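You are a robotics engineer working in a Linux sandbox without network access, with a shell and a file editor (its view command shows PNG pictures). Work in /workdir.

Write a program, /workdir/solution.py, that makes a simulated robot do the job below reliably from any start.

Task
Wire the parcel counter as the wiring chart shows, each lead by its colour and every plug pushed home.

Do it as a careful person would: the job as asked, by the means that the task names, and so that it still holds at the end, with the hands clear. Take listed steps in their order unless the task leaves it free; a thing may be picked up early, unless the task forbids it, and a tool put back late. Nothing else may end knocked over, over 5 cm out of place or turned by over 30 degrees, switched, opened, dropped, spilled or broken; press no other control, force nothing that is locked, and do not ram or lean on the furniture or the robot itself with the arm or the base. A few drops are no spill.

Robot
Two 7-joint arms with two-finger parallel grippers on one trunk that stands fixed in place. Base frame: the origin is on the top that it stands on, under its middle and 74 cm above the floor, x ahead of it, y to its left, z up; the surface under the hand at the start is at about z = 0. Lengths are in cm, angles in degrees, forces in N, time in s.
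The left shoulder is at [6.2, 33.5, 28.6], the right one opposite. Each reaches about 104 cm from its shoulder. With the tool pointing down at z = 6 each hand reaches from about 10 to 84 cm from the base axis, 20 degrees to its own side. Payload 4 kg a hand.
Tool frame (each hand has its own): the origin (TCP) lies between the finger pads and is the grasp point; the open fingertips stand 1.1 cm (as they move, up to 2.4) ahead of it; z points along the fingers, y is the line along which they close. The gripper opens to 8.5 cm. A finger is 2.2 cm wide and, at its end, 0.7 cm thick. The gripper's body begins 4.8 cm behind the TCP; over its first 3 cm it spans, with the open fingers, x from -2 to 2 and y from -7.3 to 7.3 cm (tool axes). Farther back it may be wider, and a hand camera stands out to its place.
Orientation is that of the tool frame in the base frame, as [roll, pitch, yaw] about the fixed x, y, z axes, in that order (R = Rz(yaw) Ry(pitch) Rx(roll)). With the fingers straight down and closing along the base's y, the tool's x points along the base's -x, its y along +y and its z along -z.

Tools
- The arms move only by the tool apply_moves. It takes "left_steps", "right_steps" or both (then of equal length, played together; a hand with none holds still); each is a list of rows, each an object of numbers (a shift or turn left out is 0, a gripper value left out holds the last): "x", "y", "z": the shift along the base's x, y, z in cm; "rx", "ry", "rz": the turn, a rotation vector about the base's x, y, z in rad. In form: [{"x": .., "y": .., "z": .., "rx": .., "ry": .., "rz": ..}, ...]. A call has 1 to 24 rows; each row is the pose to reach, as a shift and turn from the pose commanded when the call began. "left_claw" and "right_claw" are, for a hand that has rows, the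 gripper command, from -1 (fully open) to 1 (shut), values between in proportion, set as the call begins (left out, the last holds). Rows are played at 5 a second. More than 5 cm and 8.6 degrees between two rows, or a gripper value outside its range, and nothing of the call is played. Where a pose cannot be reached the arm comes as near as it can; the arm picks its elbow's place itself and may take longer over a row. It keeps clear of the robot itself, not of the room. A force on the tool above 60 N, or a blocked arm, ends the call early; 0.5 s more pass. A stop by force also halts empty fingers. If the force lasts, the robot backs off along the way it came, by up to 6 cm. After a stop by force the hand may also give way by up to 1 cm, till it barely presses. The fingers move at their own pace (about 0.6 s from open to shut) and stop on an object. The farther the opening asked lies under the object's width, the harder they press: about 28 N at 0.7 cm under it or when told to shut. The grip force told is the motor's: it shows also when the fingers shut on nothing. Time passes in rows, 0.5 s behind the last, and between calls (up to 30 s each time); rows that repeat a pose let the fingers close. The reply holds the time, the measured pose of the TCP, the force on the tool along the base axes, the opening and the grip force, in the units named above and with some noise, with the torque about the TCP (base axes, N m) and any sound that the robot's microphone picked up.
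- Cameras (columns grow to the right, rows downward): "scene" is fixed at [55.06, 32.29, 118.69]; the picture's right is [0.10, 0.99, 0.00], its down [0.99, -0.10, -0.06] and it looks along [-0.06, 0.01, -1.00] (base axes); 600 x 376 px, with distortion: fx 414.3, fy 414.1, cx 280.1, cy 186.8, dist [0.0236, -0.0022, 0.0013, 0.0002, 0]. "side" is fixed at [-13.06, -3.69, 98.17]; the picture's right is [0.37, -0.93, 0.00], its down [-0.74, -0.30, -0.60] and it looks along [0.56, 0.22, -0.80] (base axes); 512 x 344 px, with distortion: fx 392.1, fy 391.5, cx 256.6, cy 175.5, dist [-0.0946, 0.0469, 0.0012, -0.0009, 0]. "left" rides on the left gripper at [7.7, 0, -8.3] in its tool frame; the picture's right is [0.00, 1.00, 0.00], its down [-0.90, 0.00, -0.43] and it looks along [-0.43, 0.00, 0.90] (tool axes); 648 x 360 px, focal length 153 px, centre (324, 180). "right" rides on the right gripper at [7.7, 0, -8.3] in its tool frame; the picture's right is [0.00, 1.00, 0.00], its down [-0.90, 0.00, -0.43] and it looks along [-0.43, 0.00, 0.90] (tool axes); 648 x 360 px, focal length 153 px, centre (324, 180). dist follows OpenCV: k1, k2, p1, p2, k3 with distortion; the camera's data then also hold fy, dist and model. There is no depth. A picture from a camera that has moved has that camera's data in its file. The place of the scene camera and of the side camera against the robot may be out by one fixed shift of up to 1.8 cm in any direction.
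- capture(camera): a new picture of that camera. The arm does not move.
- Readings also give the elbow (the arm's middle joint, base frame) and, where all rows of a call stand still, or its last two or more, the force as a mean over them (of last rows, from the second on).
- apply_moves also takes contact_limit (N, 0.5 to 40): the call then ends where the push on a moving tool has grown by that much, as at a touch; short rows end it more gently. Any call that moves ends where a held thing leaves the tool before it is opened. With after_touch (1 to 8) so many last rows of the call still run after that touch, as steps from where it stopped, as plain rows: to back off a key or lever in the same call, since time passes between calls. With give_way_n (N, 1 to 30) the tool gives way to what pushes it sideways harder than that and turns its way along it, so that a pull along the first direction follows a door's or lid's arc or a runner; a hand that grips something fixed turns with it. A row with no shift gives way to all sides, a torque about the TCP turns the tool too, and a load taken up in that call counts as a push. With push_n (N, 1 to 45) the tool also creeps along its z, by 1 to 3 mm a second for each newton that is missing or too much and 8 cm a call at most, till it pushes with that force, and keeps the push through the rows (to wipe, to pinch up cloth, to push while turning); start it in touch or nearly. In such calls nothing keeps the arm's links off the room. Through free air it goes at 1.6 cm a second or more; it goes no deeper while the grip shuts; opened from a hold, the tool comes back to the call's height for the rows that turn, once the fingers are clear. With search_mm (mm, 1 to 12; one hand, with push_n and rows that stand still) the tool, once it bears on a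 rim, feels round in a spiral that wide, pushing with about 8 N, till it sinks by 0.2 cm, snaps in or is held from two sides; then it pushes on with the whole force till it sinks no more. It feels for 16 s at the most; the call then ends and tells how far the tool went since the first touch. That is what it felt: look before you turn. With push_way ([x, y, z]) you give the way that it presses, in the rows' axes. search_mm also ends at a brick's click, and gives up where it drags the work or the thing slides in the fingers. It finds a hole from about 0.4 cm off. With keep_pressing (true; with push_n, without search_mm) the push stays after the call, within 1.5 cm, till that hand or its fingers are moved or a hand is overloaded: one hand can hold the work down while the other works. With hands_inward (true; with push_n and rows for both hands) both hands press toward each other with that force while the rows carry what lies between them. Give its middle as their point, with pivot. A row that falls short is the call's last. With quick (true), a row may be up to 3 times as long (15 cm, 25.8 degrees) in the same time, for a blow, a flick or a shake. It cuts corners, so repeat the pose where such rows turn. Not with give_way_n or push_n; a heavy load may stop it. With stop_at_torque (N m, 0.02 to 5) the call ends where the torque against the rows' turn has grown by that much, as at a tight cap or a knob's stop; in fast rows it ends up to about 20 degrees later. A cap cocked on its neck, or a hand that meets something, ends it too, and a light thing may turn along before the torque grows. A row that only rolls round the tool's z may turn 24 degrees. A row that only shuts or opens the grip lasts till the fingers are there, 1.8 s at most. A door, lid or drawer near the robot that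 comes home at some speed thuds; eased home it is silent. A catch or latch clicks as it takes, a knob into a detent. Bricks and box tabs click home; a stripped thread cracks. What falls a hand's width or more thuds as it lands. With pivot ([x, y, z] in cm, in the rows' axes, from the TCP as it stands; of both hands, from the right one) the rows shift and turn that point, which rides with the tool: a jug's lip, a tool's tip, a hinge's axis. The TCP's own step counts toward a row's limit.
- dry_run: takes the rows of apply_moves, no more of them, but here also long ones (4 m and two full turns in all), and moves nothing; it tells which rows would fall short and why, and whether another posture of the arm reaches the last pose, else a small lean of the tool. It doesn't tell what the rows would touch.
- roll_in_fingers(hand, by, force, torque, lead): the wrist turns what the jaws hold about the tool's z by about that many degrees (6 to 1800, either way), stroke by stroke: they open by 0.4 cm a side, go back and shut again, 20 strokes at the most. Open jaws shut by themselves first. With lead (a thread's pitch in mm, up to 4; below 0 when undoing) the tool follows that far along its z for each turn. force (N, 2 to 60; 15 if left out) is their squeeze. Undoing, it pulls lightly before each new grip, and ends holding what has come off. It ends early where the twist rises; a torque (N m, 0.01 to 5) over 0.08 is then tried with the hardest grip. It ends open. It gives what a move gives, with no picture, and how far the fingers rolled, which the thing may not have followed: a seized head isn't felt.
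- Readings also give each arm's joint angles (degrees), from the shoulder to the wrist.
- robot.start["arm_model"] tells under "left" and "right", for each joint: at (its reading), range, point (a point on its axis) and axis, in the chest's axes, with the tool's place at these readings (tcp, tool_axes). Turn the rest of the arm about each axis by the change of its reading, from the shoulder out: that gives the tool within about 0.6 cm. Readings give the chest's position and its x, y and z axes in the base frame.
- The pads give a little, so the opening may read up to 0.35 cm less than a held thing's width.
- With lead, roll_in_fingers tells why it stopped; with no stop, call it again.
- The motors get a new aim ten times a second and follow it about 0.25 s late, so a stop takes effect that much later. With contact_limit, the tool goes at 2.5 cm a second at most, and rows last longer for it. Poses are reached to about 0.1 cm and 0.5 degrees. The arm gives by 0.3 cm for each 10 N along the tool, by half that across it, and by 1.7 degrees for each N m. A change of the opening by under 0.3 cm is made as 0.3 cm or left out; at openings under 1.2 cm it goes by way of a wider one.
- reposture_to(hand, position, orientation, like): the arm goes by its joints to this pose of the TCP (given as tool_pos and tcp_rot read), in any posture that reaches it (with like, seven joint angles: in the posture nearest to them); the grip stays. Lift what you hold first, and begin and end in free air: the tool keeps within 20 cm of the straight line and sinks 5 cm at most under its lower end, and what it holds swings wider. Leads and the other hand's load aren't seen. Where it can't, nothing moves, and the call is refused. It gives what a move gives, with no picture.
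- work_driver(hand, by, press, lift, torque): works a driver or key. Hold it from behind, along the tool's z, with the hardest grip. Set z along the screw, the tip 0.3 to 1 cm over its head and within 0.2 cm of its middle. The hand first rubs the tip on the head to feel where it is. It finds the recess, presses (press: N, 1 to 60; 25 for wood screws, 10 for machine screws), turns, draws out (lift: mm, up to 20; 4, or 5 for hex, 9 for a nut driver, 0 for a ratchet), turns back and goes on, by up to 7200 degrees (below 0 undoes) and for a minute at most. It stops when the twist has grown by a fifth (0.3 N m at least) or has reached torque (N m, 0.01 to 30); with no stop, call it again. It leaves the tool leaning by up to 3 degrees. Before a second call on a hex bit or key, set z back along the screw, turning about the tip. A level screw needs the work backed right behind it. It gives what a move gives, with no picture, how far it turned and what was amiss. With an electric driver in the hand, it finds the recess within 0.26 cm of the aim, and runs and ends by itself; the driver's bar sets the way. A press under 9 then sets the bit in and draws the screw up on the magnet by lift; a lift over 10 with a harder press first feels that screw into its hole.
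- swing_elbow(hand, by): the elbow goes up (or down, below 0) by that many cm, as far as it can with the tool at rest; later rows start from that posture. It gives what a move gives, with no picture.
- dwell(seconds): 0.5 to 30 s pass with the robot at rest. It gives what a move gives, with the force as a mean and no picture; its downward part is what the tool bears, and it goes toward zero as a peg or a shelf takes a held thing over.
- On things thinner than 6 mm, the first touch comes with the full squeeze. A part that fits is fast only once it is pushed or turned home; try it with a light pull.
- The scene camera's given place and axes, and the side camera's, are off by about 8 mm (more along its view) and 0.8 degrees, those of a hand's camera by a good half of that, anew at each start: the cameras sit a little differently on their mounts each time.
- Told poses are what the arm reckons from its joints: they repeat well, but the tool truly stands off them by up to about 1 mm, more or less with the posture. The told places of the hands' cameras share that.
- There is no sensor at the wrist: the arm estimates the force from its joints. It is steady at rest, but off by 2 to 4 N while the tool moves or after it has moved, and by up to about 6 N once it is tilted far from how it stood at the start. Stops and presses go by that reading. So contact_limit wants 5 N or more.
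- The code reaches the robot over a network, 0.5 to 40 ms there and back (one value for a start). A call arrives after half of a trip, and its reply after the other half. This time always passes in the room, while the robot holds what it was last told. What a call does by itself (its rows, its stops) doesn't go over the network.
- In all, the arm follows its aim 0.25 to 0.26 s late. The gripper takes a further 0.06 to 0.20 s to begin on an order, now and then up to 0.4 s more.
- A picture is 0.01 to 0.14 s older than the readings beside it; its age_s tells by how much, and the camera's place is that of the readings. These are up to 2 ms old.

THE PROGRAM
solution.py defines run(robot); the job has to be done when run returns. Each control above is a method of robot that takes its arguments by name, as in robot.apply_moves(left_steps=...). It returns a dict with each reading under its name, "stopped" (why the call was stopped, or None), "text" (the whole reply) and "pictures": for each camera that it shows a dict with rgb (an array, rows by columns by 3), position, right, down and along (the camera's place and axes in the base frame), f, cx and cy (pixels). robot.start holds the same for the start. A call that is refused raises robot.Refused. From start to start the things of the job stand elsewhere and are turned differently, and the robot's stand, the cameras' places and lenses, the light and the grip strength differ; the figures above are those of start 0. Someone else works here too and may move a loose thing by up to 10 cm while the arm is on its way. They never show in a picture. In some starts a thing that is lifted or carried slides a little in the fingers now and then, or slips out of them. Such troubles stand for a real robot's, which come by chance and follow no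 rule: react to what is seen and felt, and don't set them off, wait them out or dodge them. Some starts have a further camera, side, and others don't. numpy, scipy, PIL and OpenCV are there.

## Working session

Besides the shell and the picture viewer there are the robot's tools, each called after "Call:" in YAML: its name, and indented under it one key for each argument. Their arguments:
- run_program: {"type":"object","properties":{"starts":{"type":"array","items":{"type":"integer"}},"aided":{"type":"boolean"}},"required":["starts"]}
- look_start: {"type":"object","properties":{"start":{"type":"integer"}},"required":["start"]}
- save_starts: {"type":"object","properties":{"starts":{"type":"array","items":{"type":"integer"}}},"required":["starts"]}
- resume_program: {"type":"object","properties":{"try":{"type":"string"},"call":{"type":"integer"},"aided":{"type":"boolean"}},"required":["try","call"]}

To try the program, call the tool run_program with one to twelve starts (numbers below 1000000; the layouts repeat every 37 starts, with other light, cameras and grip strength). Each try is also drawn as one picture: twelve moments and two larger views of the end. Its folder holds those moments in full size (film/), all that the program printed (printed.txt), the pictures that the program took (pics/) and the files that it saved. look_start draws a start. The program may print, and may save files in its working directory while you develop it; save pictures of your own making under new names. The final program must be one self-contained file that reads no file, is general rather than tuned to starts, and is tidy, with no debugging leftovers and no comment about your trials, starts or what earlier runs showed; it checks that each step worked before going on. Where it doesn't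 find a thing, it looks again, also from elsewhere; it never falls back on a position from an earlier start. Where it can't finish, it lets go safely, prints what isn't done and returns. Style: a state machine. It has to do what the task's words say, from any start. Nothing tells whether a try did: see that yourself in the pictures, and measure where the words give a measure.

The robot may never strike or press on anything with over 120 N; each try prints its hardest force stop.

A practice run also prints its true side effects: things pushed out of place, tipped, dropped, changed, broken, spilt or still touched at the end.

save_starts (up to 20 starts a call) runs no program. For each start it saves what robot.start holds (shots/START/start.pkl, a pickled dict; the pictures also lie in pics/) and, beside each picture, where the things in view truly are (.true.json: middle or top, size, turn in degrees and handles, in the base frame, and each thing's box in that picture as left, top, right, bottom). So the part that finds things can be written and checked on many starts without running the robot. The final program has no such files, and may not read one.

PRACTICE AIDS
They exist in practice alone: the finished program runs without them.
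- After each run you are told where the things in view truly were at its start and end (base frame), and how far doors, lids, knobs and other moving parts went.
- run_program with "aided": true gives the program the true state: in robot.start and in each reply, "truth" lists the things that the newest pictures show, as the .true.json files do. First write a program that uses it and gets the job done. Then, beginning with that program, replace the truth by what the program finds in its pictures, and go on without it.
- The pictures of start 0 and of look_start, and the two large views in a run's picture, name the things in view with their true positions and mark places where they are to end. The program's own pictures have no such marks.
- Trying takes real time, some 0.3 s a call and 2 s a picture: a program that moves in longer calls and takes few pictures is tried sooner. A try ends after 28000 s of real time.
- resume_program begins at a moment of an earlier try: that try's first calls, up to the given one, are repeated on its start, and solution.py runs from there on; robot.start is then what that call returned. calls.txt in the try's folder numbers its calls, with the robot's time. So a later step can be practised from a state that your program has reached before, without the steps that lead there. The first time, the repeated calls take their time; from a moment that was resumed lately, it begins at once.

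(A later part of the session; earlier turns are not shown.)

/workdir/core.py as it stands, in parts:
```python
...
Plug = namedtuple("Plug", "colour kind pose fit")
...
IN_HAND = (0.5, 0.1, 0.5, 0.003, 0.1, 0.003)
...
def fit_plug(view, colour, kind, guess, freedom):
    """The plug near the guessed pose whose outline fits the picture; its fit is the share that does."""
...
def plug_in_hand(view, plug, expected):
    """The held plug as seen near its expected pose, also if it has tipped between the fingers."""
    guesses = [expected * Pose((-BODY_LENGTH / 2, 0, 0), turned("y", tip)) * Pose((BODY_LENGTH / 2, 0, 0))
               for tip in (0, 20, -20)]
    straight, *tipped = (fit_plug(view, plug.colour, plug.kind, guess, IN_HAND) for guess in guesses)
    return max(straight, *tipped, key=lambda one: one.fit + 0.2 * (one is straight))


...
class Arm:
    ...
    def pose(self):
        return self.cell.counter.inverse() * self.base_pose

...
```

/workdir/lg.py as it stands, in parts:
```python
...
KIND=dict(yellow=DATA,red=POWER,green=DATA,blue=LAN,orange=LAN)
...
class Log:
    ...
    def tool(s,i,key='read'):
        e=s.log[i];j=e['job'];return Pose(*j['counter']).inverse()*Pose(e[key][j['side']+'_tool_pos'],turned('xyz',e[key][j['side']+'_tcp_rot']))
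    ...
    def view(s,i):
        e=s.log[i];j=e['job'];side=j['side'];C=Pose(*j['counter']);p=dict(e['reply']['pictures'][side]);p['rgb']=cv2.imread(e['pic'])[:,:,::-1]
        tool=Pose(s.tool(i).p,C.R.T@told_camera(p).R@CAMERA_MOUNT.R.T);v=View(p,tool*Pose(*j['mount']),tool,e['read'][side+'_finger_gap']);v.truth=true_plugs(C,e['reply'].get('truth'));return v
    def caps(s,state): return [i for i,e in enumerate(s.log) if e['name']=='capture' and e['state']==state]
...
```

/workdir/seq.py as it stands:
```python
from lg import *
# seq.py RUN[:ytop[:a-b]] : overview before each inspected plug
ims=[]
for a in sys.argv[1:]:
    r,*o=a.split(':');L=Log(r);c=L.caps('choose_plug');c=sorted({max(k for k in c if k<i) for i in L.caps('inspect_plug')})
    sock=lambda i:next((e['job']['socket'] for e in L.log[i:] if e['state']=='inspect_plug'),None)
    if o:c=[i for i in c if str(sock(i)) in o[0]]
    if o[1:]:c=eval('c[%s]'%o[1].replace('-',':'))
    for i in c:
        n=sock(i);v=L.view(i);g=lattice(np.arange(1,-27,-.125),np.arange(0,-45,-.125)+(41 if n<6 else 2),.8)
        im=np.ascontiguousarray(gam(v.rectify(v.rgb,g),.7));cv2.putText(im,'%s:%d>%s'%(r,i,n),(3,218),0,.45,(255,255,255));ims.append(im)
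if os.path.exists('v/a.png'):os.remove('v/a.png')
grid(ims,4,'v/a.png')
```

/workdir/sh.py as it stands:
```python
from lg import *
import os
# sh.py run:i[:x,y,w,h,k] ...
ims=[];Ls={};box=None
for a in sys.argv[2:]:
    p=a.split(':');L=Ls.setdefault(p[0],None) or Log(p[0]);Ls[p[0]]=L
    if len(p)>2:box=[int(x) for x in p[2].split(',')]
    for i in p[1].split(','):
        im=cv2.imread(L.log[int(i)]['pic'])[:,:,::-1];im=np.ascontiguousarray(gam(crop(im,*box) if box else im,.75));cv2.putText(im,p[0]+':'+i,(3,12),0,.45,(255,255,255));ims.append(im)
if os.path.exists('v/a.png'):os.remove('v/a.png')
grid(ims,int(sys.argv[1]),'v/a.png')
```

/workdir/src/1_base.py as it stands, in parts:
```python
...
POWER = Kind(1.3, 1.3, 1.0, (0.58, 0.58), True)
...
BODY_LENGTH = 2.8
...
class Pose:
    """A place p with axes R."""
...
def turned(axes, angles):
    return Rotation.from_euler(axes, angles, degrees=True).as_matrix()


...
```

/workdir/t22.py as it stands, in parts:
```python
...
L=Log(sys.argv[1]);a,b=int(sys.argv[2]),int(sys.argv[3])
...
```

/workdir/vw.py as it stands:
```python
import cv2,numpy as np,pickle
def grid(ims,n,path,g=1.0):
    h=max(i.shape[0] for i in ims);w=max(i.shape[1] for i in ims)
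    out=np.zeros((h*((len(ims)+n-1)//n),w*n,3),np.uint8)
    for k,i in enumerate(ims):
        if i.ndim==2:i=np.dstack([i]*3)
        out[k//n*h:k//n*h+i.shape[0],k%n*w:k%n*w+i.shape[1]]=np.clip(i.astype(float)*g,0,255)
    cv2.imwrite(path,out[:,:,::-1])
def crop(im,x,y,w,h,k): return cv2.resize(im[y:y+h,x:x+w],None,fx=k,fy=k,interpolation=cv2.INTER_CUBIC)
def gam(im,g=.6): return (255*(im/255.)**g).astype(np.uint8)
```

View /workdir/v/a.png

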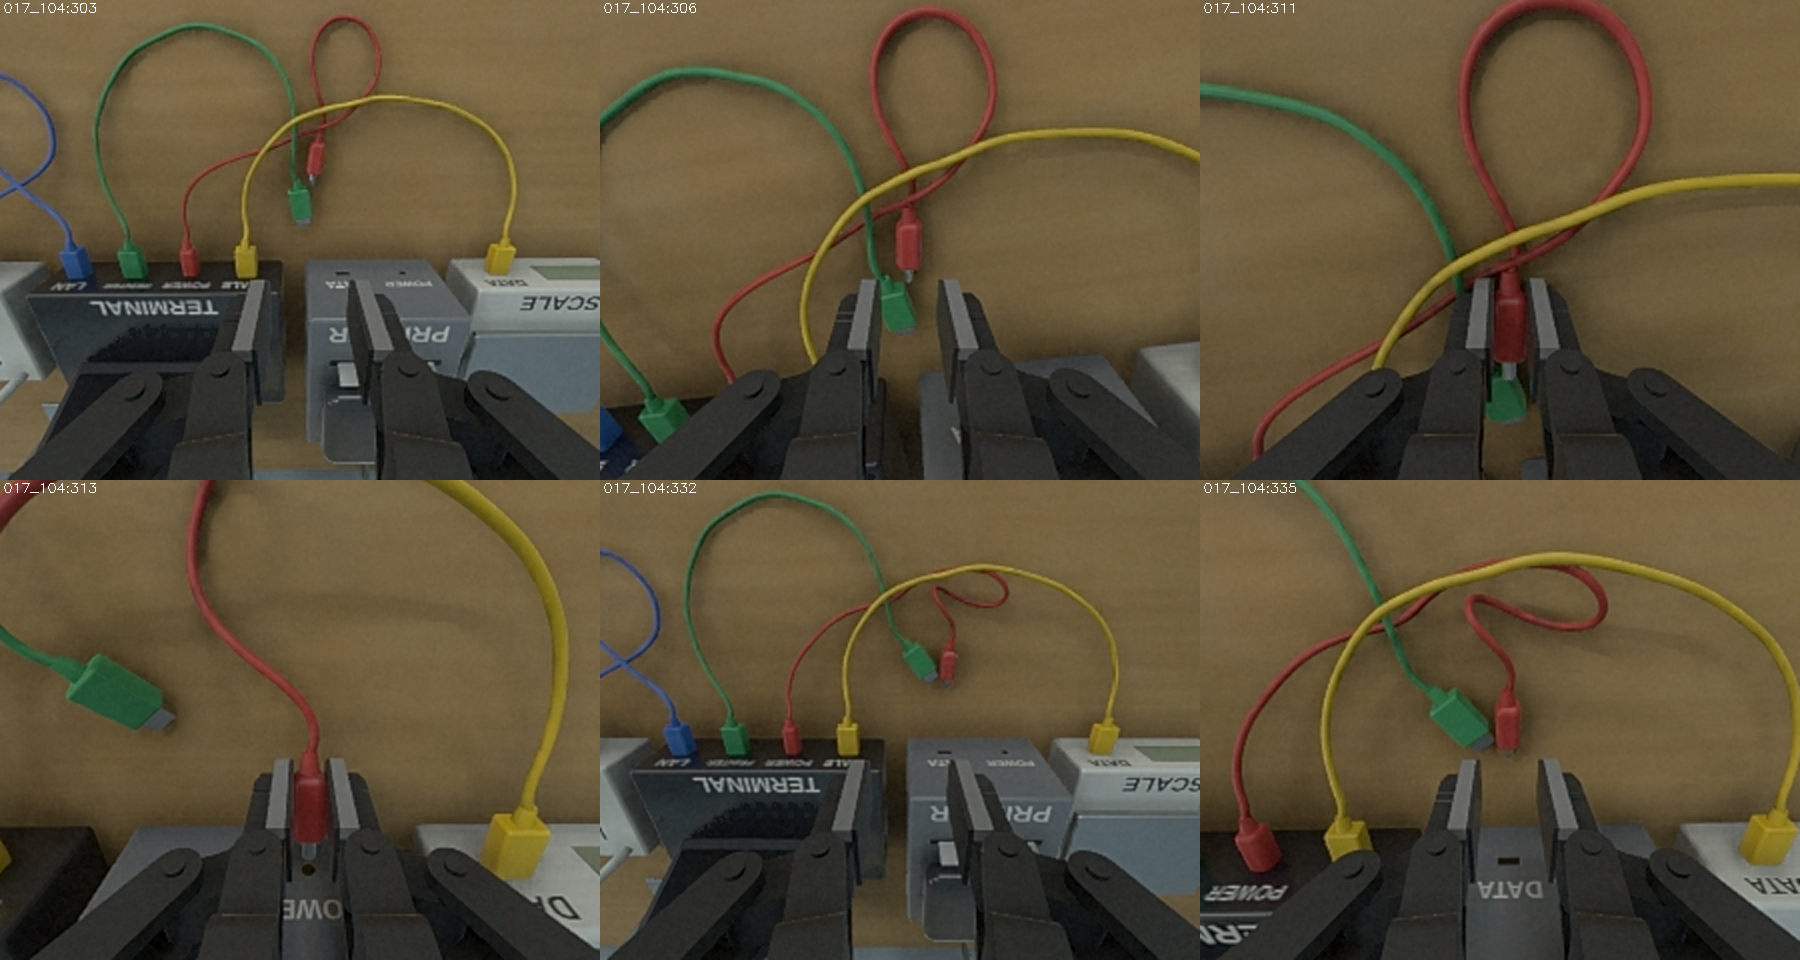

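```bash
cd /workdir && python3 lg.py 017_104 345 470 | grep -v "choose_plug\|inspect_plug\|let_go" | cut -c1-200; grep -i "force" runs/017_start104/printed.txt | head; ls runs/017_start104; sed -n 1,5p runs/017_start104/calls.txt
```

```text
348 l plan_grip 1 apply {'left_steps': 3} [-8.31 16.66  6.96] h-0 F [0. 1. 0.] 2.21   
349 l grip_plug 1 apply {'left_steps': 8, 'contact_limit': 9} [-8.35 16.68  3.59] h-0 F [ 1. -0.  2.] 2.21 stopped in row 8 (left hand): the force on the tool changed by as much as was asked; the comm
359 l plan_grip 1 apply {'left_steps': 2} [-7.09 16.73  6.82] h-1 F [ 0. -0. -0.] 2.15   
360 l grip_plug 1 apply {'left_steps': 8, 'contact_limit': 9} [-7.12 16.74  3.56] h-1 F [-0. -0.  2.] 2.21 stopped in row 8 (left hand): the force on the tool changed by as much as was asked; the comm
370 l plan_grip 1 apply {'left_steps': 15} [-8.55 14.5   6.9 ] h-85 F [ 1. -0.  0.] 2.15   
371 l rake_plug 1 apply {'left_steps': 4, 'left_claw': 0.81} [-8.55 14.5   6.9 ] h-85 F [ 1. -0.  0.] 0.76   
372 l rake_plug 1 apply {'left_steps': 8, 'contact_limit': 9} [-8.54 14.56  3.8 ] h-85 F [ 1. -0.  2.] 0.76 stopped in row 8 (left hand): the force on the tool changed by as much as was asked; the com
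382 l plan_grip 1 apply {'left_steps': 3} [-8.33 16.68  7.01] h-1 F [ 0. -0.  0.] 2.24   
383 l grip_plug 1 apply {'left_steps': 9, 'contact_limit': 9} [-8.31 16.72  3.58] h-1 F [1. 0. 2.] 2.24 stopped in row 9 (left hand): the force on the tool changed by as much as was asked; the command
393 l plan_grip 1 apply {'left_steps': 3} [-8.31 16.71  6.95] h-2 F [-0.  0.  1.] 2.24   
394 l grip_plug 1 apply {'left_steps': 8, 'contact_limit': 9} [-8.33 16.75  3.55] h-2 F [-0. -0.  1.] 2.24 stopped in row 8 (left hand): the force on the tool changed by as much as was asked; the comm
404 l plan_grip 1 apply {'left_steps': 2} [-7.16 16.73  6.88] h-1 F [ 0. -0.  0.] 2.24   
405 l grip_plug 1 apply {'left_steps': 9, 'contact_limit': 9} [-7.19 16.71  3.58] h-1 F [ 1. -0.  2.] 2.28 stopped in row 9 (left hand): the force on the tool changed by as much as was asked; the comm
415 l plan_grip 1 apply {'left_steps': 15} [-7.52 14.6   6.87] h-84 F [ 2.  1. -0.] 2.24   
416 l rake_plug 1 apply {'left_steps': 4, 'left_claw': 0.81} [-7.52 14.61  6.86] h-84 F [ 1.  1. -0.] 0.73   
417 l rake_plug 1 apply {'left_steps': 8, 'contact_limit': 9} [-7.52 14.58  3.79] h-84 F [0. 0. 2.] 0.73 stopped in row 8 (left hand): the force on the tool changed by as much as was asked; the comman
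427 l plan_grip 1 apply {'left_steps': 3} [-8.28 16.78  7.  ] h-1 F [ 1.  0. -0.] 2.21   
428 l grip_plug 1 apply {'left_steps': 9, 'contact_limit': 9} [-8.3  16.77  3.58] h-1 F [-0. -1.  3.] 2.24 stopped in row 9 (left hand): the force on the tool changed by as much as was asked; the comm
450 l plan_grip 2 apply {'left_steps': 2} [-8.77 13.6   6.62] h38 F [2. 0. 0.] 2.71   
451 l grip_plug 2 apply {'left_steps': 9, 'contact_limit': 9} [-8.87 13.67  2.62] h38 F [0. 0. 1.] 2.71   
452 l grip_plug 2 apply {'left_steps': 4, 'left_claw': 1.0} [-8.87 13.68  2.64] h38 F [0. 0. 2.] 1.82   
453 l grip_plug 2 captu {}
454 l carry_plug 2 apply {'left_steps': 13} [-4.75 16.73  4.67] h0 F [-0.  0.  1.] 1.82   
455 l aim_plug 2 captu {}
456 l shift_plug 2 apply {'left_steps': 8} [-7.66 11.15  7.96] h0 F [1. 1. 0.] 1.82   
457 l lay_down 2 apply {'left_steps': 8, 'contact_limit': 6} [-7.68 11.13  3.14] h0 F [2. 0. 0.] 1.82   
467 l plan_grip 2 apply {'left_steps': 3} [-7.78 11.15  6.76] h6 F [1. 0. 0.] 2.67   
468 l grip_plug 2 apply {'left_steps': 9, 'contact_limit': 9} [-7.8  11.06  2.7 ] h6 F [ 1. -0.  1.] 2.67   
469 l grip_plug 2 apply {'left_steps': 4, 'left_claw': 1.0} [-7.8  11.06  2.75] h6 F [ 0. -0.  1.] 1.82   
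calls.txt
film
film.png
log.pkl
pics
printed.txt
solution.py
1 2.8 s dry_run
2 2.9 s dry_run
3 3.0 s dry_run
4 5.3 s apply_moves
5 6.5 s apply_moves
```

```bash
cd /workdir && cat > t31.py <<'E'
from lg import *
# seen pitch of round plugs vs truth, at grip and aim
import sys
rows=[]
for d in sorted(glob.glob('runs/01[3-9]_start*')+glob.glob('runs/02*_start*')):
    n=os.path.basename(d).replace('_start','_')
    try:L=Log(n)
    except Exception as x: continue
    for st in('grip_plug','aim_plug'):
        for i in L.caps(st):
            j=L.log[i]['job']
            if WIRING[j['socket']]!='red' or not L.log[i]['pic']:continue
            v=L.view(i)
            if not v.truth: continue
            exp=v.tool*Pose(*j['hold'])
            t=[p for p in v.truth if p.colour=='red']
            if not t: continue
            t=min(t,key=lambda p:np.linalg.norm(p.pose.p-exp.p))
            if np.linalg.norm(t.pose.p-exp.p)>2: continue
            s=plug_in_hand(v,Plug('red',POWER,exp,1),exp)
            pit=lambda P:np.degrees(np.arcsin(P.R[2,0]))
            rows.append((n,i,st,t.fit-90,pit(exp),pit(s.pose),s.fit))
import pickle;pickle.dump(rows,open('v/rows.pkl','wb'))
for st in('grip_plug','aim_plug'):
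    a=np.array([r[3:] for r in rows if r[2]==st]);e=a[:,2]-a[:,0]
    print(st,len(a),'seen-true mean %.1f sd %.1f'%(e.mean(),e.std()),np.percentile(e,[0,5,50,95,100]))
for r in rows:
    if abs(r[3]-r[4])>2.5 or abs(r[5]-r[3])>7: print(r[:3],np.array(r[3:]))
E
python3 t31.py
```

```text
grip_plug 57 seen-true mean -0.4 sd 3.0 [-16.39  -3.27  -0.42   3.36   5.13]
aim_plug 54 seen-true mean -0.1 sd 4.1 [-17.28  -4.49   0.36   4.54  10.37]
('013_39', 327, 'grip_plug') [-7.   -0.09 -2.65  1.  ]
('013_39', 329, 'aim_plug') [-7.    0.   -1.13  1.  ]
('013_56', 143, 'aim_plug') [ 1.   -0.09  8.38  1.  ]
('013_70', 364, 'grip_plug') [-6.   -0.06 -0.87  1.  ]
('013_70', 381, 'grip_plug') [3.   0.09 2.58 1.  ]
('013_70', 366, 'aim_plug') [-5.    0.28 -2.45  1.  ]
('013_73', 244, 'aim_plug') [ 3.    0.03 -1.36  1.  ]
('016_85', 277, 'grip_plug') [-11.    -0.05  -8.52   1.  ]
('016_85', 302, 'grip_plug') [-3.    0.07 -1.34  1.  ]
('016_85', 279, 'aim_plug') [-11.     0.13  -9.29   1.  ]
('016_85', 286, 'aim_plug') [-9.    1.11 -7.18  1.  ]
('016_86', 226, 'aim_plug') [ 0.    0.12 10.37  0.87]
('016_91', 232, 'grip_plug') [-6.    0.01 -5.58  1.  ]
('016_91', 234, 'aim_plug') [-6.    0.01 -4.41  0.97]
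('017_92', 394, 'grip_plug') [  0.    -0.03 -16.39   0.85]
('017_92', 396, 'aim_plug') [16.   -0.13  0.36  1.  ]
('017_92', 403, 'aim_plug') [18.    0.29  0.72  1.  ]
```

```bash
cd /workdir && cat t22.py; cat > t32.py <<'E'
from lg import *
for a in sys.argv[1:]:
  n,ii=a.split(':');L=Log(n)
  for i in map(int,ii.split(',')):
    v=L.view(i);j=L.log[i]['job'];exp=v.tool*Pose(*j['hold']);c=WIRING[j['socket']]
    print(n,i,'exp',exp.p,[(p.pose.p,p.fit) for p in v.truth if p.colour==c])
    pit=lambda P:np.degrees(np.arcsin(P.R[2,0]))
    for tip in (0,20,-20):
        g=exp*Pose((-BODY_LENGTH/2,0,0),turned('y',tip))*Pose((BODY_LENGTH/2,0,0))
        s=fit_plug(v,c,KIND[c],g,IN_HAND);print('  ',tip,s.pose.p,round(pit(s.pose),1),s.fit)
E
python3 t32.py 017_104:311,313,319 017_92:394,396,403; python3 lg.py 017_92 388 440 | cut -c1-190; python3 t22.py 017_92 388 420
```

```text
from lg import *
# t22.py RUN a b : truth of the plug nearest to the tool
L=Log(sys.argv[1]);a,b=int(sys.argv[2]),int(sys.argv[3])
C=Pose(*L.log[-1]['job']['counter'])
for e in L.log[a:b]:
    if e['name']=='dry_run':continue
    j=e['job'];i=e['i'];t=L.tool(i)
    T=[p for p in true_plugs(C,e.get('reply',{}).get('truth')) if p.colour==WIRING[j['socket']]]
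    p=T and min(T,key=lambda p:np.linalg.norm(p.pose.p-t.p))
    print(i,e['state'],e['name'][:4],p and (p.pose.p,round(p.pose.heading),p.fit))
017_104 311 exp [-8.88 13.82  0.65] [(array([-11.46,  14.19,   1.  ]), 104), (array([-0.1 ,  2.54,  3.  ]), 90)]
   0 [-8.84 13.81  1.15] 9.0 1.0
   20 [-8.83 13.8   1.05] -0.0 1.0
   -20 [-8.87 13.81  1.28] 20.1 1.0
017_104 313 exp [-2.47 22.3   2.74] [(array([-5.05, 22.27,  3.1 ]), 104), (array([-0.1 ,  2.54,  3.  ]), 90)]
   0 [-2.5  22.29  3.27] 4.1 1.0
   20 [-2.53 22.29  3.25] -1.9 1.0
   -20 [-2.78 22.29  3.71] 24.6 0.9130434782608695
017_104 319 exp [-2.42 22.32  2.78] [(array([-5.05, 22.27,  3.2 ]), 104), (array([-0.1 ,  2.54,  3.  ]), 90)]
   0 [-2.43 22.32  3.3 ] 4.8 0.9764705882352941
   20 [-2.45 22.32  3.26] -2.7 1.0
   -20 [-2.69 22.33  3.7 ] 23.8 0.8804347826086957
017_92 394 exp [-3.35 26.26  0.65] [(array([-3.09, 26.27,  0.7 ]), 90), (array([0.22, 2.56, 3.  ]), 90)]
   0 [-3.25 26.36  0.48] -2.9 0.639344262295082
   20 [-3.35 26.25  0.03] -16.4 0.8541666666666666
   -20 [-3.15 26.46  1.17] 21.3 0.5441176470588235
017_92 396 exp [-2.51 22.26  2.63] [(array([-2.49, 22.31,  2.9 ]), 106), (array([0.22, 2.56, 3.  ]), 90)]
   0 [-2.49 22.26  2.55] 0.4 1.0
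   20 [-2.34 22.29  2.55] -20.3 0.84
   -20 [-2.52 22.26  3.3 ] 20.1 1.0
017_92 403 exp [-2.44 22.17  2.74] [(array([-2.42, 22.22,  3.  ]), 108), (array([0.22, 2.56, 3.  ]), 90)]
   0 [-2.4  22.17  2.65] 0.7 1.0
   20 [-2.79 22.13  2.82] -20.1 0.9166666666666666
   -20 [-2.41 22.17  3.39] 20.5 1.0
389 l plan_grip 1 apply {'left_steps': 6} [-6.06 25.12 28.07] h45 F [-2.  1. -1.] 2.2   
390 l plan_grip 1 repos {} [-5.99 24.49 27.96] h46 F [-2.  2.  1.] 2.2   
391 l plan_grip 1 apply {'left_steps': 7} [-5.05 24.5   6.91] h46 F [-2.  1.  0.] 2.2   
392 l grip_plug 1 apply {'left_steps': 9, 'contact_limit': 9} [-5.09 24.44  2.84] h46 F [-1. -1. -1.] 2.2   
393 l grip_plug 1 apply {'left_steps': 4, 'left_claw': 1.0} [-5.09 24.44  2.84] h46 F [-1. -1. -1.] 1.33   
394 l grip_plug 1 captu {}
395 l carry_plug 1 apply {'left_steps': 17} [-5.7  22.25  4.63] h0 F [-1. -1. -1.] 1.29   
396 l aim_plug 1 captu {}
397 l aim_plug 1 apply {'left_steps': 4} [-4.65 22.28  4.99] h0 F [-3.  1.  0.] 1.29   
398 l push_plug 1 apply {'left_steps': 14, 'contact_limit': 30.0} [-3.89 22.27  5.01] h0 F [ 0. -2.  0.] 1.29   
399 l push_plug 1 apply {'left_steps': 8, 'contact_limit': 30.0} [-3.79 22.42  4.92] h0 F [-25.  -5.   4.] 1.29   
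400 l push_plug 1 apply {'left_steps': 3, 'contact_limit': 7.3} [-3.79 22.36  5.  ] h0 F [-4. -0.  2.] 1.33 stopped in row 3 (left hand): the force on the tool changed by as much as was aske
401 l draw_back 1 apply {'left_steps': 2} [-3.8  22.28  4.94] h-0 F [-6.  2.  1.] 1.33   
402 l draw_back 1 apply {'left_steps': 9, 'contact_limit': 10} [-5.66 22.19  4.71] h-0 F [-1.  0. -0.] 1.33   
403 l aim_plug 1 captu {}
404 l aim_plug 1 apply {'left_steps': 4} [-4.66 22.21  4.98] h-0 F [ 0.  1. -0.] 1.33   
405 l feel_for_socket 1 apply {'left_steps': 4, 'push_n': 8, 'search_mm': 4} [-3.8  22.11  5.03] h0 F [-10.   2.   1.] 1.29   
406 l push_plug 1 apply {'left_steps': 7, 'contact_limit': 30.0} [-3.7  22.19  4.97] h0 F [-29.  -4.   3.] 1.33   
407 l push_plug 1 apply {'left_steps': 4, 'contact_limit': 8.49} [-3.5  22.17  4.67] h1 F [-34.  -5.   1.] 1.29   
408 l let_go 1 apply {'left_steps': 4, 'left_claw': 0.48} [-3.02 22.04  4.74] h0 F [-2.  1.  0.] 2.2   
409 l let_go 1 apply {'left_steps': 6} [-4.75 21.96  9.51] h-0 F [-2. -1. -1.] 2.2   
410 l let_go 1 apply {'left_steps': 2} [-5.3  22.14  9.34] h0 F [-1.  0.  1.] 2.2   
412 l check_socket 1 apply {'left_steps': 6, 'left_claw': 0.48} [-1.86 22.28 10.45] h0 F [-2. -2. -1.] 2.2   
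413 l check_socket 1 captu {}
415 l check_socket 1 apply {'left_steps': 2, 'left_claw': 0.48} [-4.4  22.27  8.97] h0 F [-2.  1.  0.] 2.2   
416 l check_socket 1 captu {}
418 l choose_plug 1 apply {'left_steps': 5, 'left_claw': 0.29} [-8.03 18.4  19.94] h0 F [-2. -0.  1.] 3.01   
419 l choose_plug 1 captu {}
421 l inspect_plug 1 apply {'left_steps': 7, 'left_claw': 0.48} [-4.04 21.49  7.93] h31 F [-3. -2.  1.] 2.2   
422 l inspect_plug 1 captu {}
424 l plan_grip 1 apply {'left_steps': 6} [-6.05 21.52 27.94] h31 F [-1.  1.  1.] 2.2   
425 l plan_grip 1 repos {} [-6.01 20.4  27.98] h32 F [-4. -0.  2.] 2.2   
426 l plan_grip 1 apply {'left_steps': 7} [-3.81 20.34  6.8 ] h32 F [-2. -2. -0.] 2.2   
427 l grip_plug 1 apply {'left_steps': 8, 'contact_limit': 9} [-3.78 20.37  2.81] h32 F [-4. -1. -0.] 2.2   
428 l grip_plug 1 apply {'left_steps': 4, 'left_claw': 1.0} [-3.79 20.36  2.79] h32 F [-4. -1.  0.] 1.33   
429 l shift_plug 1 apply {'left_steps': 12} [-10.4   23.29   7.56] h0 F [-2.  0.  1.] 1.33   
430 l lay_down 1 apply {'left_steps': 8, 'contact_limit': 6} [-10.42  23.23   2.95] h0 F [-2.  1. -0.] 1.33   
431 l let_go 1 apply {'left_steps': 4, 'left_claw': 0.48} [-10.42  23.23   2.95] h0 F [-2.  1.  0.] 2.2   
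432 l let_go 1 apply {'left_steps': 6} [-12.12  23.22   8.03] h0 F [-2.  1.  2.] 2.2   
434 l choose_plug 1 apply {'left_steps': 7, 'left_claw': 0.29} [-8.08 18.48 19.99] h0 F [-2. -1.  2.] 3.01   
435 l choose_plug 1 captu {}
437 l inspect_plug 0 apply {'left_steps': 12, 'left_claw': 0.36} [-9.2  28.6   7.95] h65 F [-2. -1.  1.] 2.69   
438 l inspect_plug 0 captu {}
389 plan_grip appl (array([-3.1 , 26.28,  0.7 ]), 47, 90)
390 plan_grip repo (array([-3.1 , 26.28,  0.7 ]), 47, 90)
391 plan_grip appl (array([-3.1 , 26.28,  0.7 ]), 47, 90)
392 grip_plug appl (array([-3.1 , 26.28,  0.7 ]), 47, 90)
393 grip_plug appl (array([-3.09, 26.27,  0.7 ]), 46, 90)
394 grip_plug capt (array([-3.09, 26.27,  0.7 ]), 46, 90)
395 carry_plug appl (array([-2.42, 22.24,  2.9 ]), 1, 106)
396 aim_plug capt (array([-2.49, 22.31,  2.9 ]), 1, 106)
397 aim_plug appl (array([-1.36, 22.31,  3.2 ]), 1, 106)
398 push_plug appl (array([-0.65, 22.31,  3.3 ]), 1, 106)
399 push_plug appl (array([-0.51, 22.45,  3.2 ]), 1, 105)
400 push_plug appl (array([-0.58, 22.36,  3.3 ]), 0, 107)
401 draw_back appl (array([-0.51, 22.29,  3.2 ]), 0, 107)
402 draw_back appl (array([-2.42, 22.22,  3.  ]), 0, 108)
403 aim_plug capt (array([-2.42, 22.22,  3.  ]), 0, 108)
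404 aim_plug appl (array([-1.43, 22.22,  3.3 ]), 0, 108)
405 feel_for_socket appl (array([-0.51, 22.14,  3.4 ]), 0, 108)
406 push_plug appl (array([-0.51, 22.14,  3.3 ]), 0, 109)
407 push_plug appl (array([-0.37, 22.14,  3.1 ]), 0, 114)
408 let_go appl (array([-0.51, 22.36,  0.7 ]), 33, 90)
409 let_go appl (array([-0.51, 22.36,  0.7 ]), 33, 90)
410 let_go appl (array([-0.51, 22.36,  0.7 ]), 33, 90)
412 check_socket appl (array([-0.51, 22.36,  0.7 ]), 33, 90)
413 check_socket capt (array([-0.51, 22.36,  0.7 ]), 33, 90)
415 check_socket appl (array([-0.51, 22.36,  0.7 ]), 33, 90)
416 check_socket capt (array([-0.51, 22.36,  0.7 ]), 33, 90)
418 choose_plug appl (array([-0.51, 22.36,  0.7 ]), 33, 90)
419 choose_plug capt (array([-0.51, 22.36,  0.7 ]), 33, 90)
```

```bash
cd /workdir && cat runs/017_start104/printed.txt | tail -5; python3 - <<'E'
from lg import *
L=Log('017_104')
for e in L.log:
    r=e.get('reply')
    if r and r.get('stopped') and e['name']!='capture':
        print(e['i'],e['state'],r['stopped'][:400]); 
print(L.log[372]['reply']['text'][:900])
E
```

```text
20 notes; [512] Not done, no plug is home in: printer POWER (874 s real)
218 lay_down stopped in row 8 (left hand): the force on the tool changed by as much as was asked; the commanded pose now lies on the row's line, as far along as the tool got
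231 grip_plug stopped in row 3 (left hand): the force on the tool passed its limit at 60 N (the readings are from after the stop); the commanded pose is now the measured one
321 feel_for_socket stopped in row 4 (left hand): it sank and bears again, or is held from two sides; the commanded pose is now the measured one
338 grip_plug stopped in row 9 (left hand): the force on the tool changed by as much as was asked; the commanded pose now lies on the row's line, as far along as the tool got
349 grip_plug stopped in row 8 (left hand): the force on the tool changed by as much as was asked; the commanded pose now lies on the row's line, as far along as the tool got
360 grip_plug stopped in row 8 (left hand): the force on the tool changed by as much as was asked; the commanded pose now lies on the row's line, as far along as the tool got
372 rake_plug stopped in row 8 (left hand): the force on the tool changed by as much as was asked; the commanded pose now lies on the row's line, as far along as the tool got
383 grip_plug stopped in row 9 (left hand): the force on the tool changed by as much as was asked; the commanded pose now lies on the row's line, as far along as the tool got
394 grip_plug stopped in row 8 (left hand): the force on the tool changed by as much as was asked; the commanded pose now lies on the row's line, as far along as the tool got
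405 grip_plug stopped in row 9 (left hand): the force on the tool changed by as much as was asked; the commanded pose now lies on the row's line, as far along as the tool got
417 rake_plug stopped in row 8 (left hand): the force on the tool changed by as much as was asked; the commanded pose now lies on the row's line, as far along as the tool got
428 grip_plug stopped in row 9 (left hand): the force on the tool changed by as much as was asked; the commanded pose now lies on the row's line, as far along as the tool got
t: 489.3
left_tool_pos: [62.66, 44.25, 3.8]
left_tcp_rot: [-179.8, 15.2, 50.0]
left_contact_force: [0.2, -0.6, 1.8]
left_moment: [0.02, 0.05, -0.07]
left_finger_gap: 0.76
left_finger_force: 0.1
left_joint angles: [140.9, -73.7, 118.4, 59.3, 47.2, 83.2, -59.7]
left_elbow: [38.1, 57.22, 40.9]
right_tool_pos: [37.36, -33.49, 24.42]
right_tcp_rot: [180.0, 0.0, -179.9]
right_contact_force: [0.3, 0.0, 0.0]
right_moment: [0.06, 0.02, 0.02]
right_finger_gap: 8.51
right_finger_force: 0.1
right_joint angles: [-120.3, -41.6, -75.0, 112.2, -40.2, 82.9, -124.0]
right_elbow: [19.39, -8.0, 59.71]
left joints allow a turn about the tool's z of: [240.0, -140.0]
chest position: [-0.01, -0.0, 28.57]
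chest axes: [[1.0, 0.0, 0.0], [0.0, 1.0, 0.0], [0.0, 0.0, 1.0]]
stops so far: 1, the hardest at 60 N
stopped in row 8 (left hand): the force on the tool changed by as much as was asked; the commanded pose now l
```

```bash
cd /workdir && cat t30.py tr.py; python3 t30.py 017_92:8 017_106:8 017_109:2; python3 tr.py 017_92 8;  python3 tr.py 017_106 8;  python3 tr.py 017_109 2
```

```text
from lg import *
for a in sys.argv[1:]:
    r,ss=a.split(':');L=Log(r)
    for s in map(int,ss):
      for i in L.caps('check_socket'):
        if L.log[i]['job']['socket']!=s:continue
        v=L.view(i);S=SOCKETS[s];p=plug_in_socket(v,WIRING[s],S);t=min([t for t in v.truth if t.colour==WIRING[s]],key=lambda t:np.linalg.norm(t.pose.p-seat_of(S).p))
        print(r,s,i,'tool',v.tool.p-seat_of(S).p,round(np.degrees(np.arccos(-v.tool.R[2,2]))),'seen',p and (p.pose.p-seat_of(S).p),p and '%.1f fit %.2f'%(p.pose.heading,p.fit),'true',t.pose.p-seat_of(S).p,round(t.pose.heading),t.fit,np.round(L.log[i]['read']['left_joint angles']))
from lg import *
# tr.py RUN socket : truth of the plug nearest to that socket over time
L=Log(sys.argv[1]);S=seat_of(SOCKETS[int(sys.argv[2])]);col=WIRING[int(sys.argv[2])];last=None
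C=Pose(*L.log[-1]['job']['counter'])
for e in L.log:
    T=[p for p in true_plugs(C,e.get('reply',{}).get('truth')) if p.colour==col and np.linalg.norm(p.pose.p-S.p)<float(sys.argv[3] if len(sys.argv)>3 else 3)]
    if T:
        p=min(T,key=lambda p:np.linalg.norm(p.pose.p-S.p)).pose
        if last is None or np.linalg.norm(p.p-last.p)>.12 or abs(p.heading-last.heading)>1.5:print(e['i'],e['state'],e['job']['socket'],p.p-S.p,round(p.heading));last=p
017_92 8 146 tool [-3.55 -0.05  6.81] 22 seen [ 0.   -0.06 -0.01] -0.7 fit 0.93 true [ 0.14 -0.05 -0.1 ] 0 92 [ 17.  55. -82. 135.  92.  67.  71.]
017_92 8 498 tool [-2.51  0.04  7.47] 20 seen [-0.16 -0.05 -0.  ] 3.6 fit 0.89 true [-0.08 -0.16  0.1 ] 5 88 [  94.   24.   37.  133.  -47.   12. -152.]
017_106 8 67 tool [-2.26  0.11  7.59] 7 seen [-0.02  0.04 -0.  ] -0.5 fit 0.94 true [0.11 0.09 0.  ] 0 90 [ -2.  32. -42. 119.  36.  35. 161.]
017_106 8 357 tool [-1.93  0.02  7.49] 8 seen [-0.13  0.04 -0.  ] -2.0 fit 0.93 true [-0.03  0.03  0.1 ] -3 88 [  40.   25.   16.  121.  -19.   29. -145.]
017_109 2 244 tool [-2.27  0.11  7.69] 7 seen [ 0.03  0.01 -0.01] 0.1 fit 1.00 true [0.02 0.01 0.  ] 0 90 [   3.   53.   31.   65.  -34.   66. -106.]
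017_109 2 320 tool [-1.89 -0.05  7.53] 8 seen [-0.08 -0.05 -0.01] 3.8 fit 1.00 true [-0.12 -0.04  0.1 ] 4 88 [   3.   53.   30.   67.  -34.   64. -105.]
137 carry_plug 8 [-2.55 -0.04 -0.4 ] 0
139 aim_plug 8 [-1.63  0.03 -0.  ] 0
140 push_plug 8 [-0.92 -0.12 -0.1 ] 0
141 push_plug 8 [-0.22 -0.12 -0.1 ] 0
142 push_plug 8 [ 0.21 -0.12 -0.1 ] 0
214 grip_plug 9 [ 0.14 -0.15 -0.  ] 2
216 shift_plug 9 [ 0.06 -0.14  0.2 ] 6
217 let_go 9 [-0.01 -0.11  0.1 ] 4
232 grip_plug 9 [-0.01 -0.11 -0.2 ] 4
251 grip_plug 9 [-0.08 -0.16 -0.1 ] 5
253 carry_plug 9 [-0.08 -0.16  0.1 ] 5
60 carry_plug 8 [-2.79  0.02 -0.3 ] 0
62 aim_plug 8 [-1.8   0.02  0.  ] 0
63 push_plug 8 [-1.02  0.09  0.  ] 0
64 push_plug 8 [0.11 0.09 0.  ] 0
155 push_plug 7 [0.04 0.12 0.  ] -2
157 let_go 7 [0.04 0.08 0.2 ] -4
158 let_go 7 [-0.04  0.11  0.2 ] -6
162 choose_plug 7 [-0.03  0.03  0.1 ] -3
236 carry_plug 2 [-2.38  0.   -0.3 ] 0
238 aim_plug 2 [-1.39  0.01 -0.1 ] 0
239 push_plug 2 [-0.76  0.08  0.  ] 0
240 push_plug 2 [-0.4   0.01  0.  ] 0
241 push_plug 2 [0.02 0.01 0.  ] 0
277 let_go 1 [ 0.02 -0.02  0.2 ] -1
279 choose_plug 1 [-0.05 -0.04  0.1 ] 1
289 carry_plug 3 [-0.12 -0.04  0.1 ] 4
```

```bash
cd /workdir && python3 lg.py 017_104 222 238 | cut -c1-230; python3 t22.py 017_104 226 238; python3 sh.py 2 017_104:224,227:174,60,300,240,2; python3 - <<'E'
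from lg import *
L=Log('017_104')
print(L.log[230]['reply']['text'][:700]);print(L.log[231]['reply']['text'][:1200]);print(L.log[231]['args'])
E
```

```text
222 l choose_plug 2 apply {'left_steps': 6, 'left_claw': 0.29} [-8.09  9.39 19.94] h-0 F [ 2.  1. -0.] 3.0   
223 l choose_plug 2 captu {}
225 l inspect_plug 1 apply {'left_steps': 6, 'left_claw': 0.48} [-11.    14.16   7.91] h-4 F [1. 0. 1.] 2.21   
226 l inspect_plug 1 apply {'left_steps': 2} [-10.85  14.15   8.02] h-4 F [0. 0. 0.] 2.21   
227 l inspect_plug 1 captu {}
229 l plan_grip 1 apply {'left_steps': 3} [-11.65  14.45   6.83] h-12 F [ 1. -0.  1.] 2.21   
230 l grip_plug 1 apply {'left_steps': 8, 'contact_limit': 9} [-11.69  14.43   2.85] h-12 F [1. 0. 2.] 2.21   
231 l grip_plug 1 apply {'left_steps': 4, 'left_claw': 1.0} [-11.56  14.52   3.08] h-12 F [1. 1. 4.] 1.32 stopped in row 3 (left hand): the force on the tool passed its limit at 60 N (the readings are from after the stop); the com
232 l shift_plug 1 apply {'left_steps': 8} [-10.16  19.45   7.81] h-0 F [ 1. -1.  0.] 1.12   
233 l shift_plug 1 apply {'left_steps': 2} [-9.92 19.43  7.93] h-0 F [ 0. -1.  0.] 1.12   
234 l lay_down 1 apply {'left_steps': 8, 'contact_limit': 6} [-9.8  19.42  3.24] h-0 F [-0.  1.  1.] 1.12   
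235 l let_go 1 apply {'left_steps': 4, 'left_claw': 0.48} [-9.72 19.41  3.26] h-0 F [-0.  1.  0.] 2.24   
236 l let_go 1 apply {'left_steps': 6} [-9.68 19.35  8.8 ] h-0 F [-0.  1. -1.] 2.24   
226 inspect_plug appl (array([-12.04,  14.38,   0.7 ]), 175, 90)
227 inspect_plug capt (array([-12.04,  14.38,   0.7 ]), 175, 90)
229 plan_grip appl (array([-12.04,  14.38,   0.7 ]), 175, 90)
230 grip_plug appl (array([-11.95,  14.87,   0.7 ]), 169, 91)
231 grip_plug appl (array([-11.38,  14.45,   0.7 ]), 169, 90)
232 shift_plug appl (array([-11.39,  14.4 ,   0.7 ]), 171, 90)
233 shift_plug appl (array([-11.39,  14.4 ,   0.7 ]), 171, 90)
234 lay_down appl (array([-11.39,  14.4 ,   0.7 ]), 171, 90)
235 let_go appl (array([-11.39,  14.4 ,   0.7 ]), 171, 90)
236 let_go appl (array([-11.39,  14.4 ,   0.7 ]), 171, 90)
t: 308.4
left_tool_pos: [60.34, 46.38, 2.85]
left_tcp_rot: [179.9, 0.0, 123.4]
left_contact_force: [0.8, -0.4, 1.9]
left_moment: [-0.2, 0.03, -0.1]
left_finger_gap: 2.21
left_finger_force: 0.6
left_joint angles: [145.3, -56.0, 145.4, 82.4, 36.2, 52.9, -133.6]
left_elbow: [35.5, 51.3, 52.41]
right_tool_pos: [37.36, -33.49, 24.42]
right_tcp_rot: [180.0, 0.0, -179.9]
right_contact_force: [0.0, -0.1, 0.1]
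right_moment: [0.05, 0.03, 0.03]
right_finger_gap: 8.51
right_finger_force: 0.0
right_joint angles: [-120.3, -41.5, -75.1, 112.2, -40.2, 82.8, -124.1]
right_elbow: [19.39, -8.0, 59.71]
left joints allow a turn about the tool's z of: [330.0, -60.0]
chest position: [-0.01, -0.0, 28.57]
chest axes
t: 309.4
left_tool_pos: [60.5, 46.36, 3.08]
left_tcp_rot: [179.8, 0.0, 123.4]
left_contact_force: [1.1, -0.3, 4.3]
left_mean force: [-12.36, -3.94, 78.31]
left_moment: [-0.09, 0.22, -0.02]
left_finger_gap: 1.32
left_finger_force: 37.8
left_joint angles: [145.4, -55.9, 145.3, 82.1, 36.1, 53.3, -133.5]
left_elbow: [35.5, 51.27, 52.5]
right_tool_pos: [37.35, -33.5, 24.42]
right_tcp_rot: [180.0, 0.0, -179.9]
right_contact_force: [0.1, 0.0, 0.1]
right_mean force: [0.31, -0.27, -0.47]
right_moment: [0.05, 0.03, 0.02]
right_finger_gap: 8.51
right_finger_force: 0.1
right_joint angles: [-120.3, -41.5, -75.1, 112.2, -40.2, 82.8, -124.1]
right_elbow: [19.39, -8.0, 59.71]
left joints allow a turn about the tool's z of: [330.0, -60.0]
chest position: [-0.01, -0.0, 28.57]
chest axes: [[1.0, 0.0, 0.0001], [0.0, 1.0, 0.0], [-0.0001, 0.0, 1.0]]
stops so far: 1, the hardest at 60 N
stopped in row 3 (left hand): the force on the tool passed its limit at 60 N (the readings are from after the stop); the commanded pose is now the measured one
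{'left_steps': [{'x': 0.006148417195745992, 'y': -0.07780741053138485, 'z': -0.010000000000000675, 'rx': 0.0009557429285640444, 'ry': -0.001460390948028571, 'rz': 0.006895142116251334}, {'x': 0.006148417195745992, 'y': -0.07780741053138485, 'z': -0.010000000000000675, 'rx': 0.0009557429285640444, 'ry': -0.001460390948028571, 'rz': 0.006895142116251334}, {'x': 0.006148417195745992, 'y': -0.07780741053138485, 'z': -0.010000000000000675, 'rx': 0.0009557429285640444, 'ry': -0.001460390948028571, 'rz': 0.006895142116251334}, {'x': 0.006148417195745992, 'y': -0.07780741053138485, 'z': -0.010000000000000675, 'rx': 0.0009557429285640444, 'ry': -0.001460390948028571, 'rz': 0.006895142116251334}], 'left_claw': 1.0}Traceback (most recent call last):
  File "/workdir/sh.py", line 9, in <module>
    im=cv2.imread(L.log[int(i)]['pic'])[:,:,::-1];im=np.ascontiguousarray(gam(crop(im,*box) if box else im,.75));cv2.putText(im,p[0]+':'+i,(3,12),0,.45,(255,255,255));ims.append(im)
                  ~~~~~~~~~~~~~^^^^^^^
KeyError: 'pic'
```

View /workdir/v/a.png

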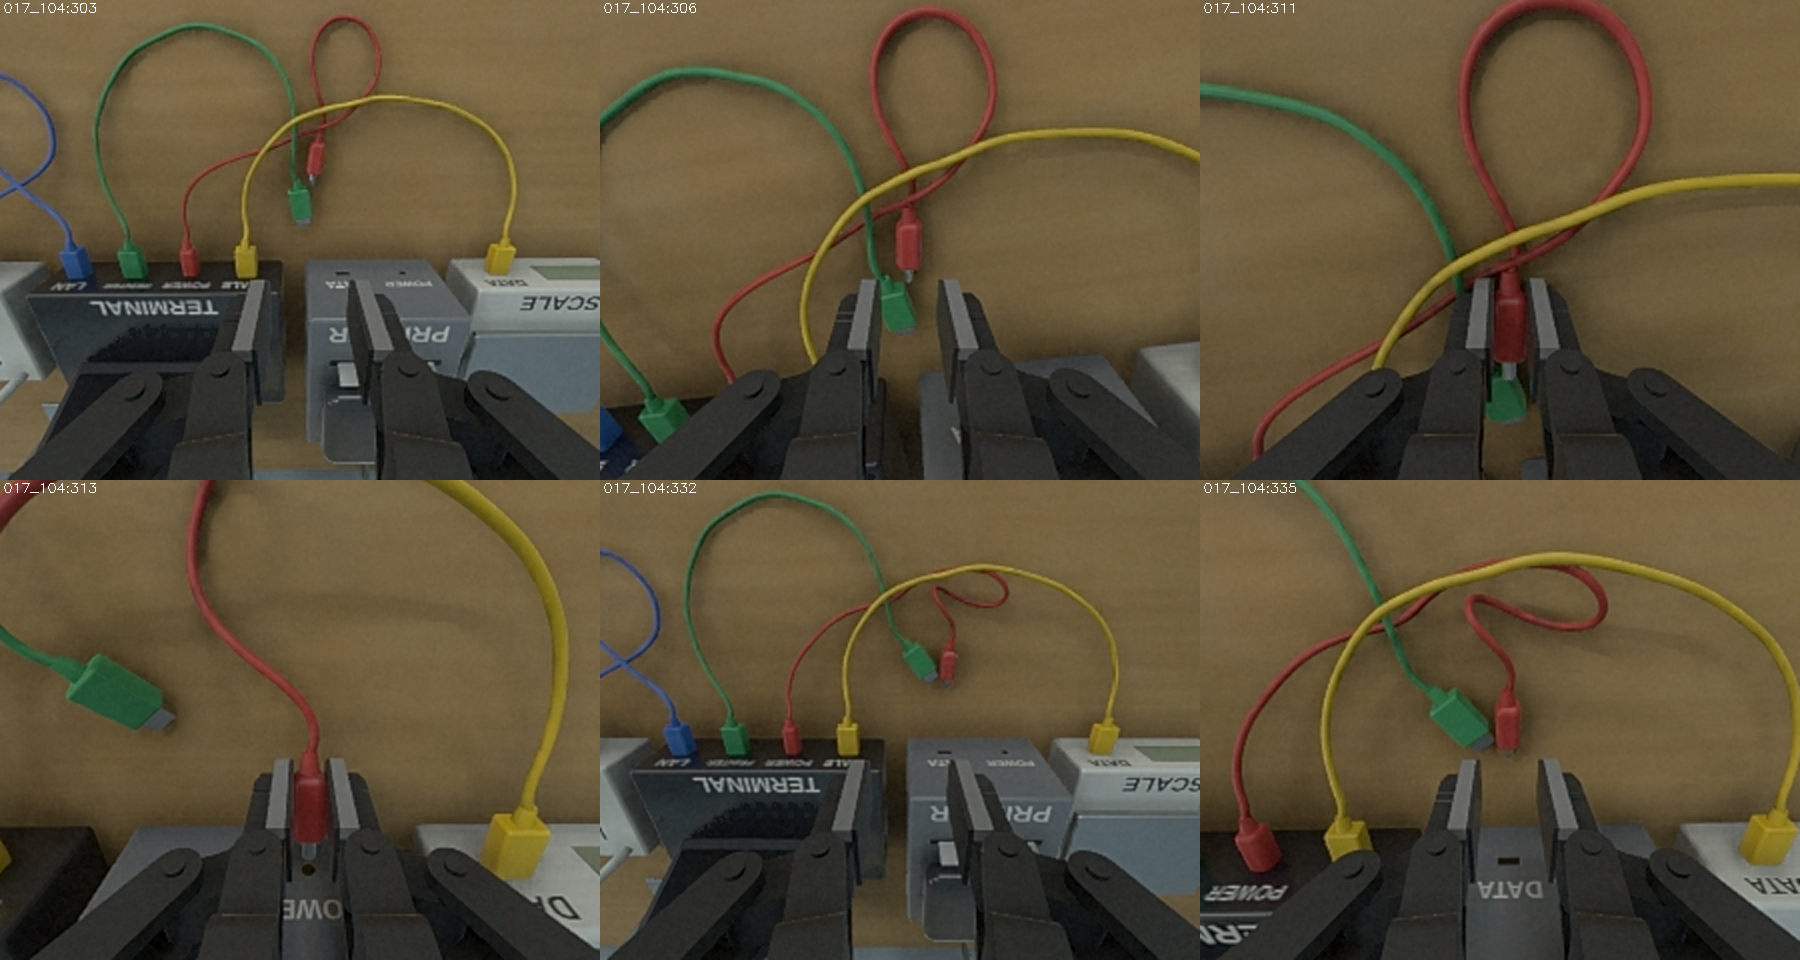

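```bash
cd /workdir && python3 sh.py 2 017_104:223,227:224,80,200,160,4; python3 - <<'E'
from lg import *
# mean force at every closing
out=[]
for d in sorted(glob.glob('runs/01[3-9]_start*')):
    n=os.path.basename(d).replace('_start','_')
    try:L=Log(n)
    except Exception: continue
    for e in L.log:
        if e['state']=='grip_plug' and e['name']=='apply_moves' and any('claw' in k for k in e['args']) and 'reply' in e:
            s=e['job']['side'];r=e['reply']
            out.append((max(r.get(s+'_mean force',[0,0,0])[2],r[s+'_contact_force'][2])-e['before'][s+'_contact_force'][2],n,e['i'],e['before'][s+'_contact_force'][2],L.log[e['i']-1]['before'][s+'_contact_force'][2],r[s+'_finger_gap'],round(L.tool(e['i']).p[2],2)))
out.sort(reverse=True);print(len(out));[print(o) for o in out[:12]]
E
```

```text
341
(76.41, '017_104', 231, 1.9, 0.9, 1.32, np.float64(3.08))
(16.229999999999997, '017_92', 215, 3.1, 1.1, 1.05, np.float64(3.76))
(3.0999999999999996, '016_85', 83, 1.7, 0.1, 1.61, np.float64(2.73))
(2.3, '017_101', 182, 0.7, 1.3, 1.33, np.float64(2.75))
(2.2, '016_87', 183, 0.9, 0.7, 1.8, np.float64(2.58))
(2.0, '017_96', 233, -1.7, -1.5, 1.8, np.float64(2.77))
(1.9999999999999998, '017_109', 190, 1.3, 1.3, 1.8, np.float64(3.01))
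(1.6, '016_82', 360, 2.6, 1.8, 1.82, np.float64(4.76))
(1.5999999999999999, '017_100', 121, -0.2, 0.3, 1.6, np.float64(2.78))
(1.3, '013_70', 328, 0.5, 0.3, 1.85, np.float64(3.09))
(1.22, '013_44', 337, 0.5, 1.3, 1.79, np.float64(4.83))
(1.2000000000000002, '016_82', 176, 2.3, 1.1, 1.58, np.float64(2.57))
```

View /workdir/v/a.png

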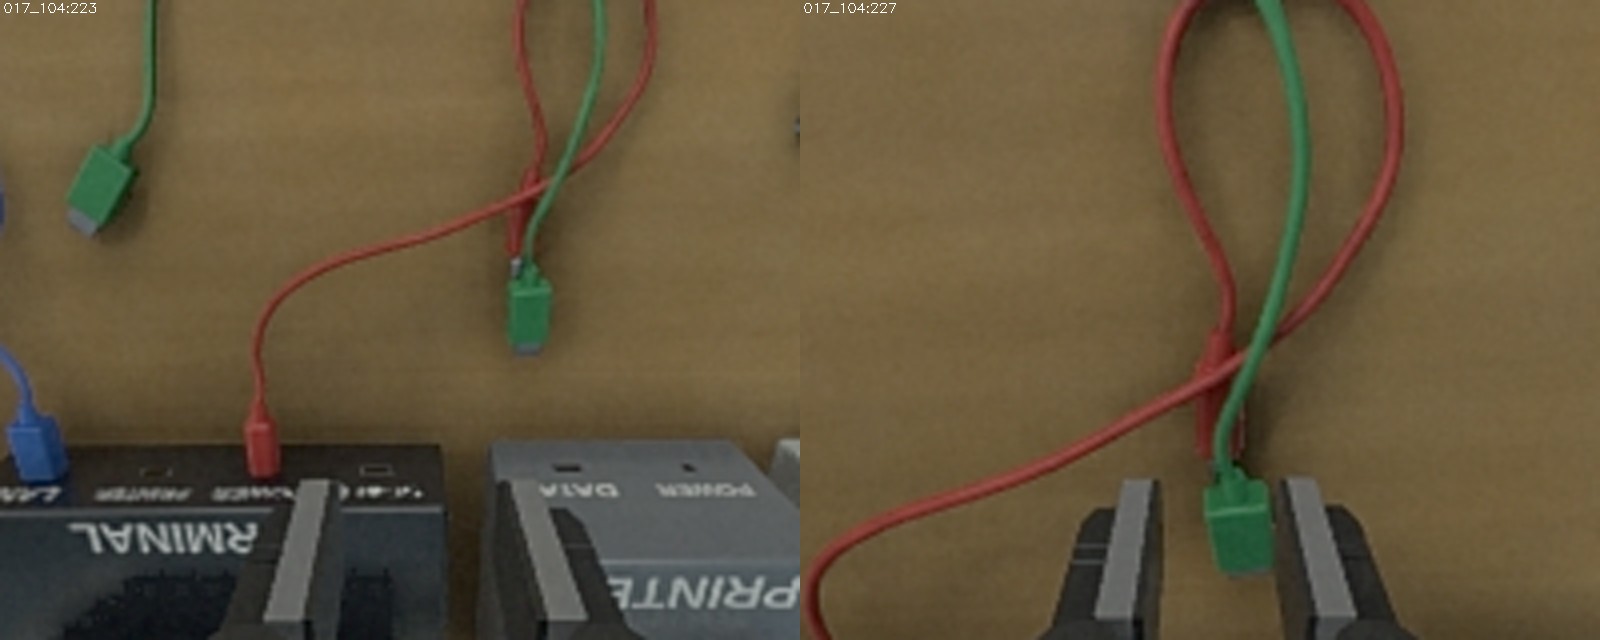

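```bash
cd /workdir && python3 seq.py 017_104:012345:0-12
```

```text
(no output)
```

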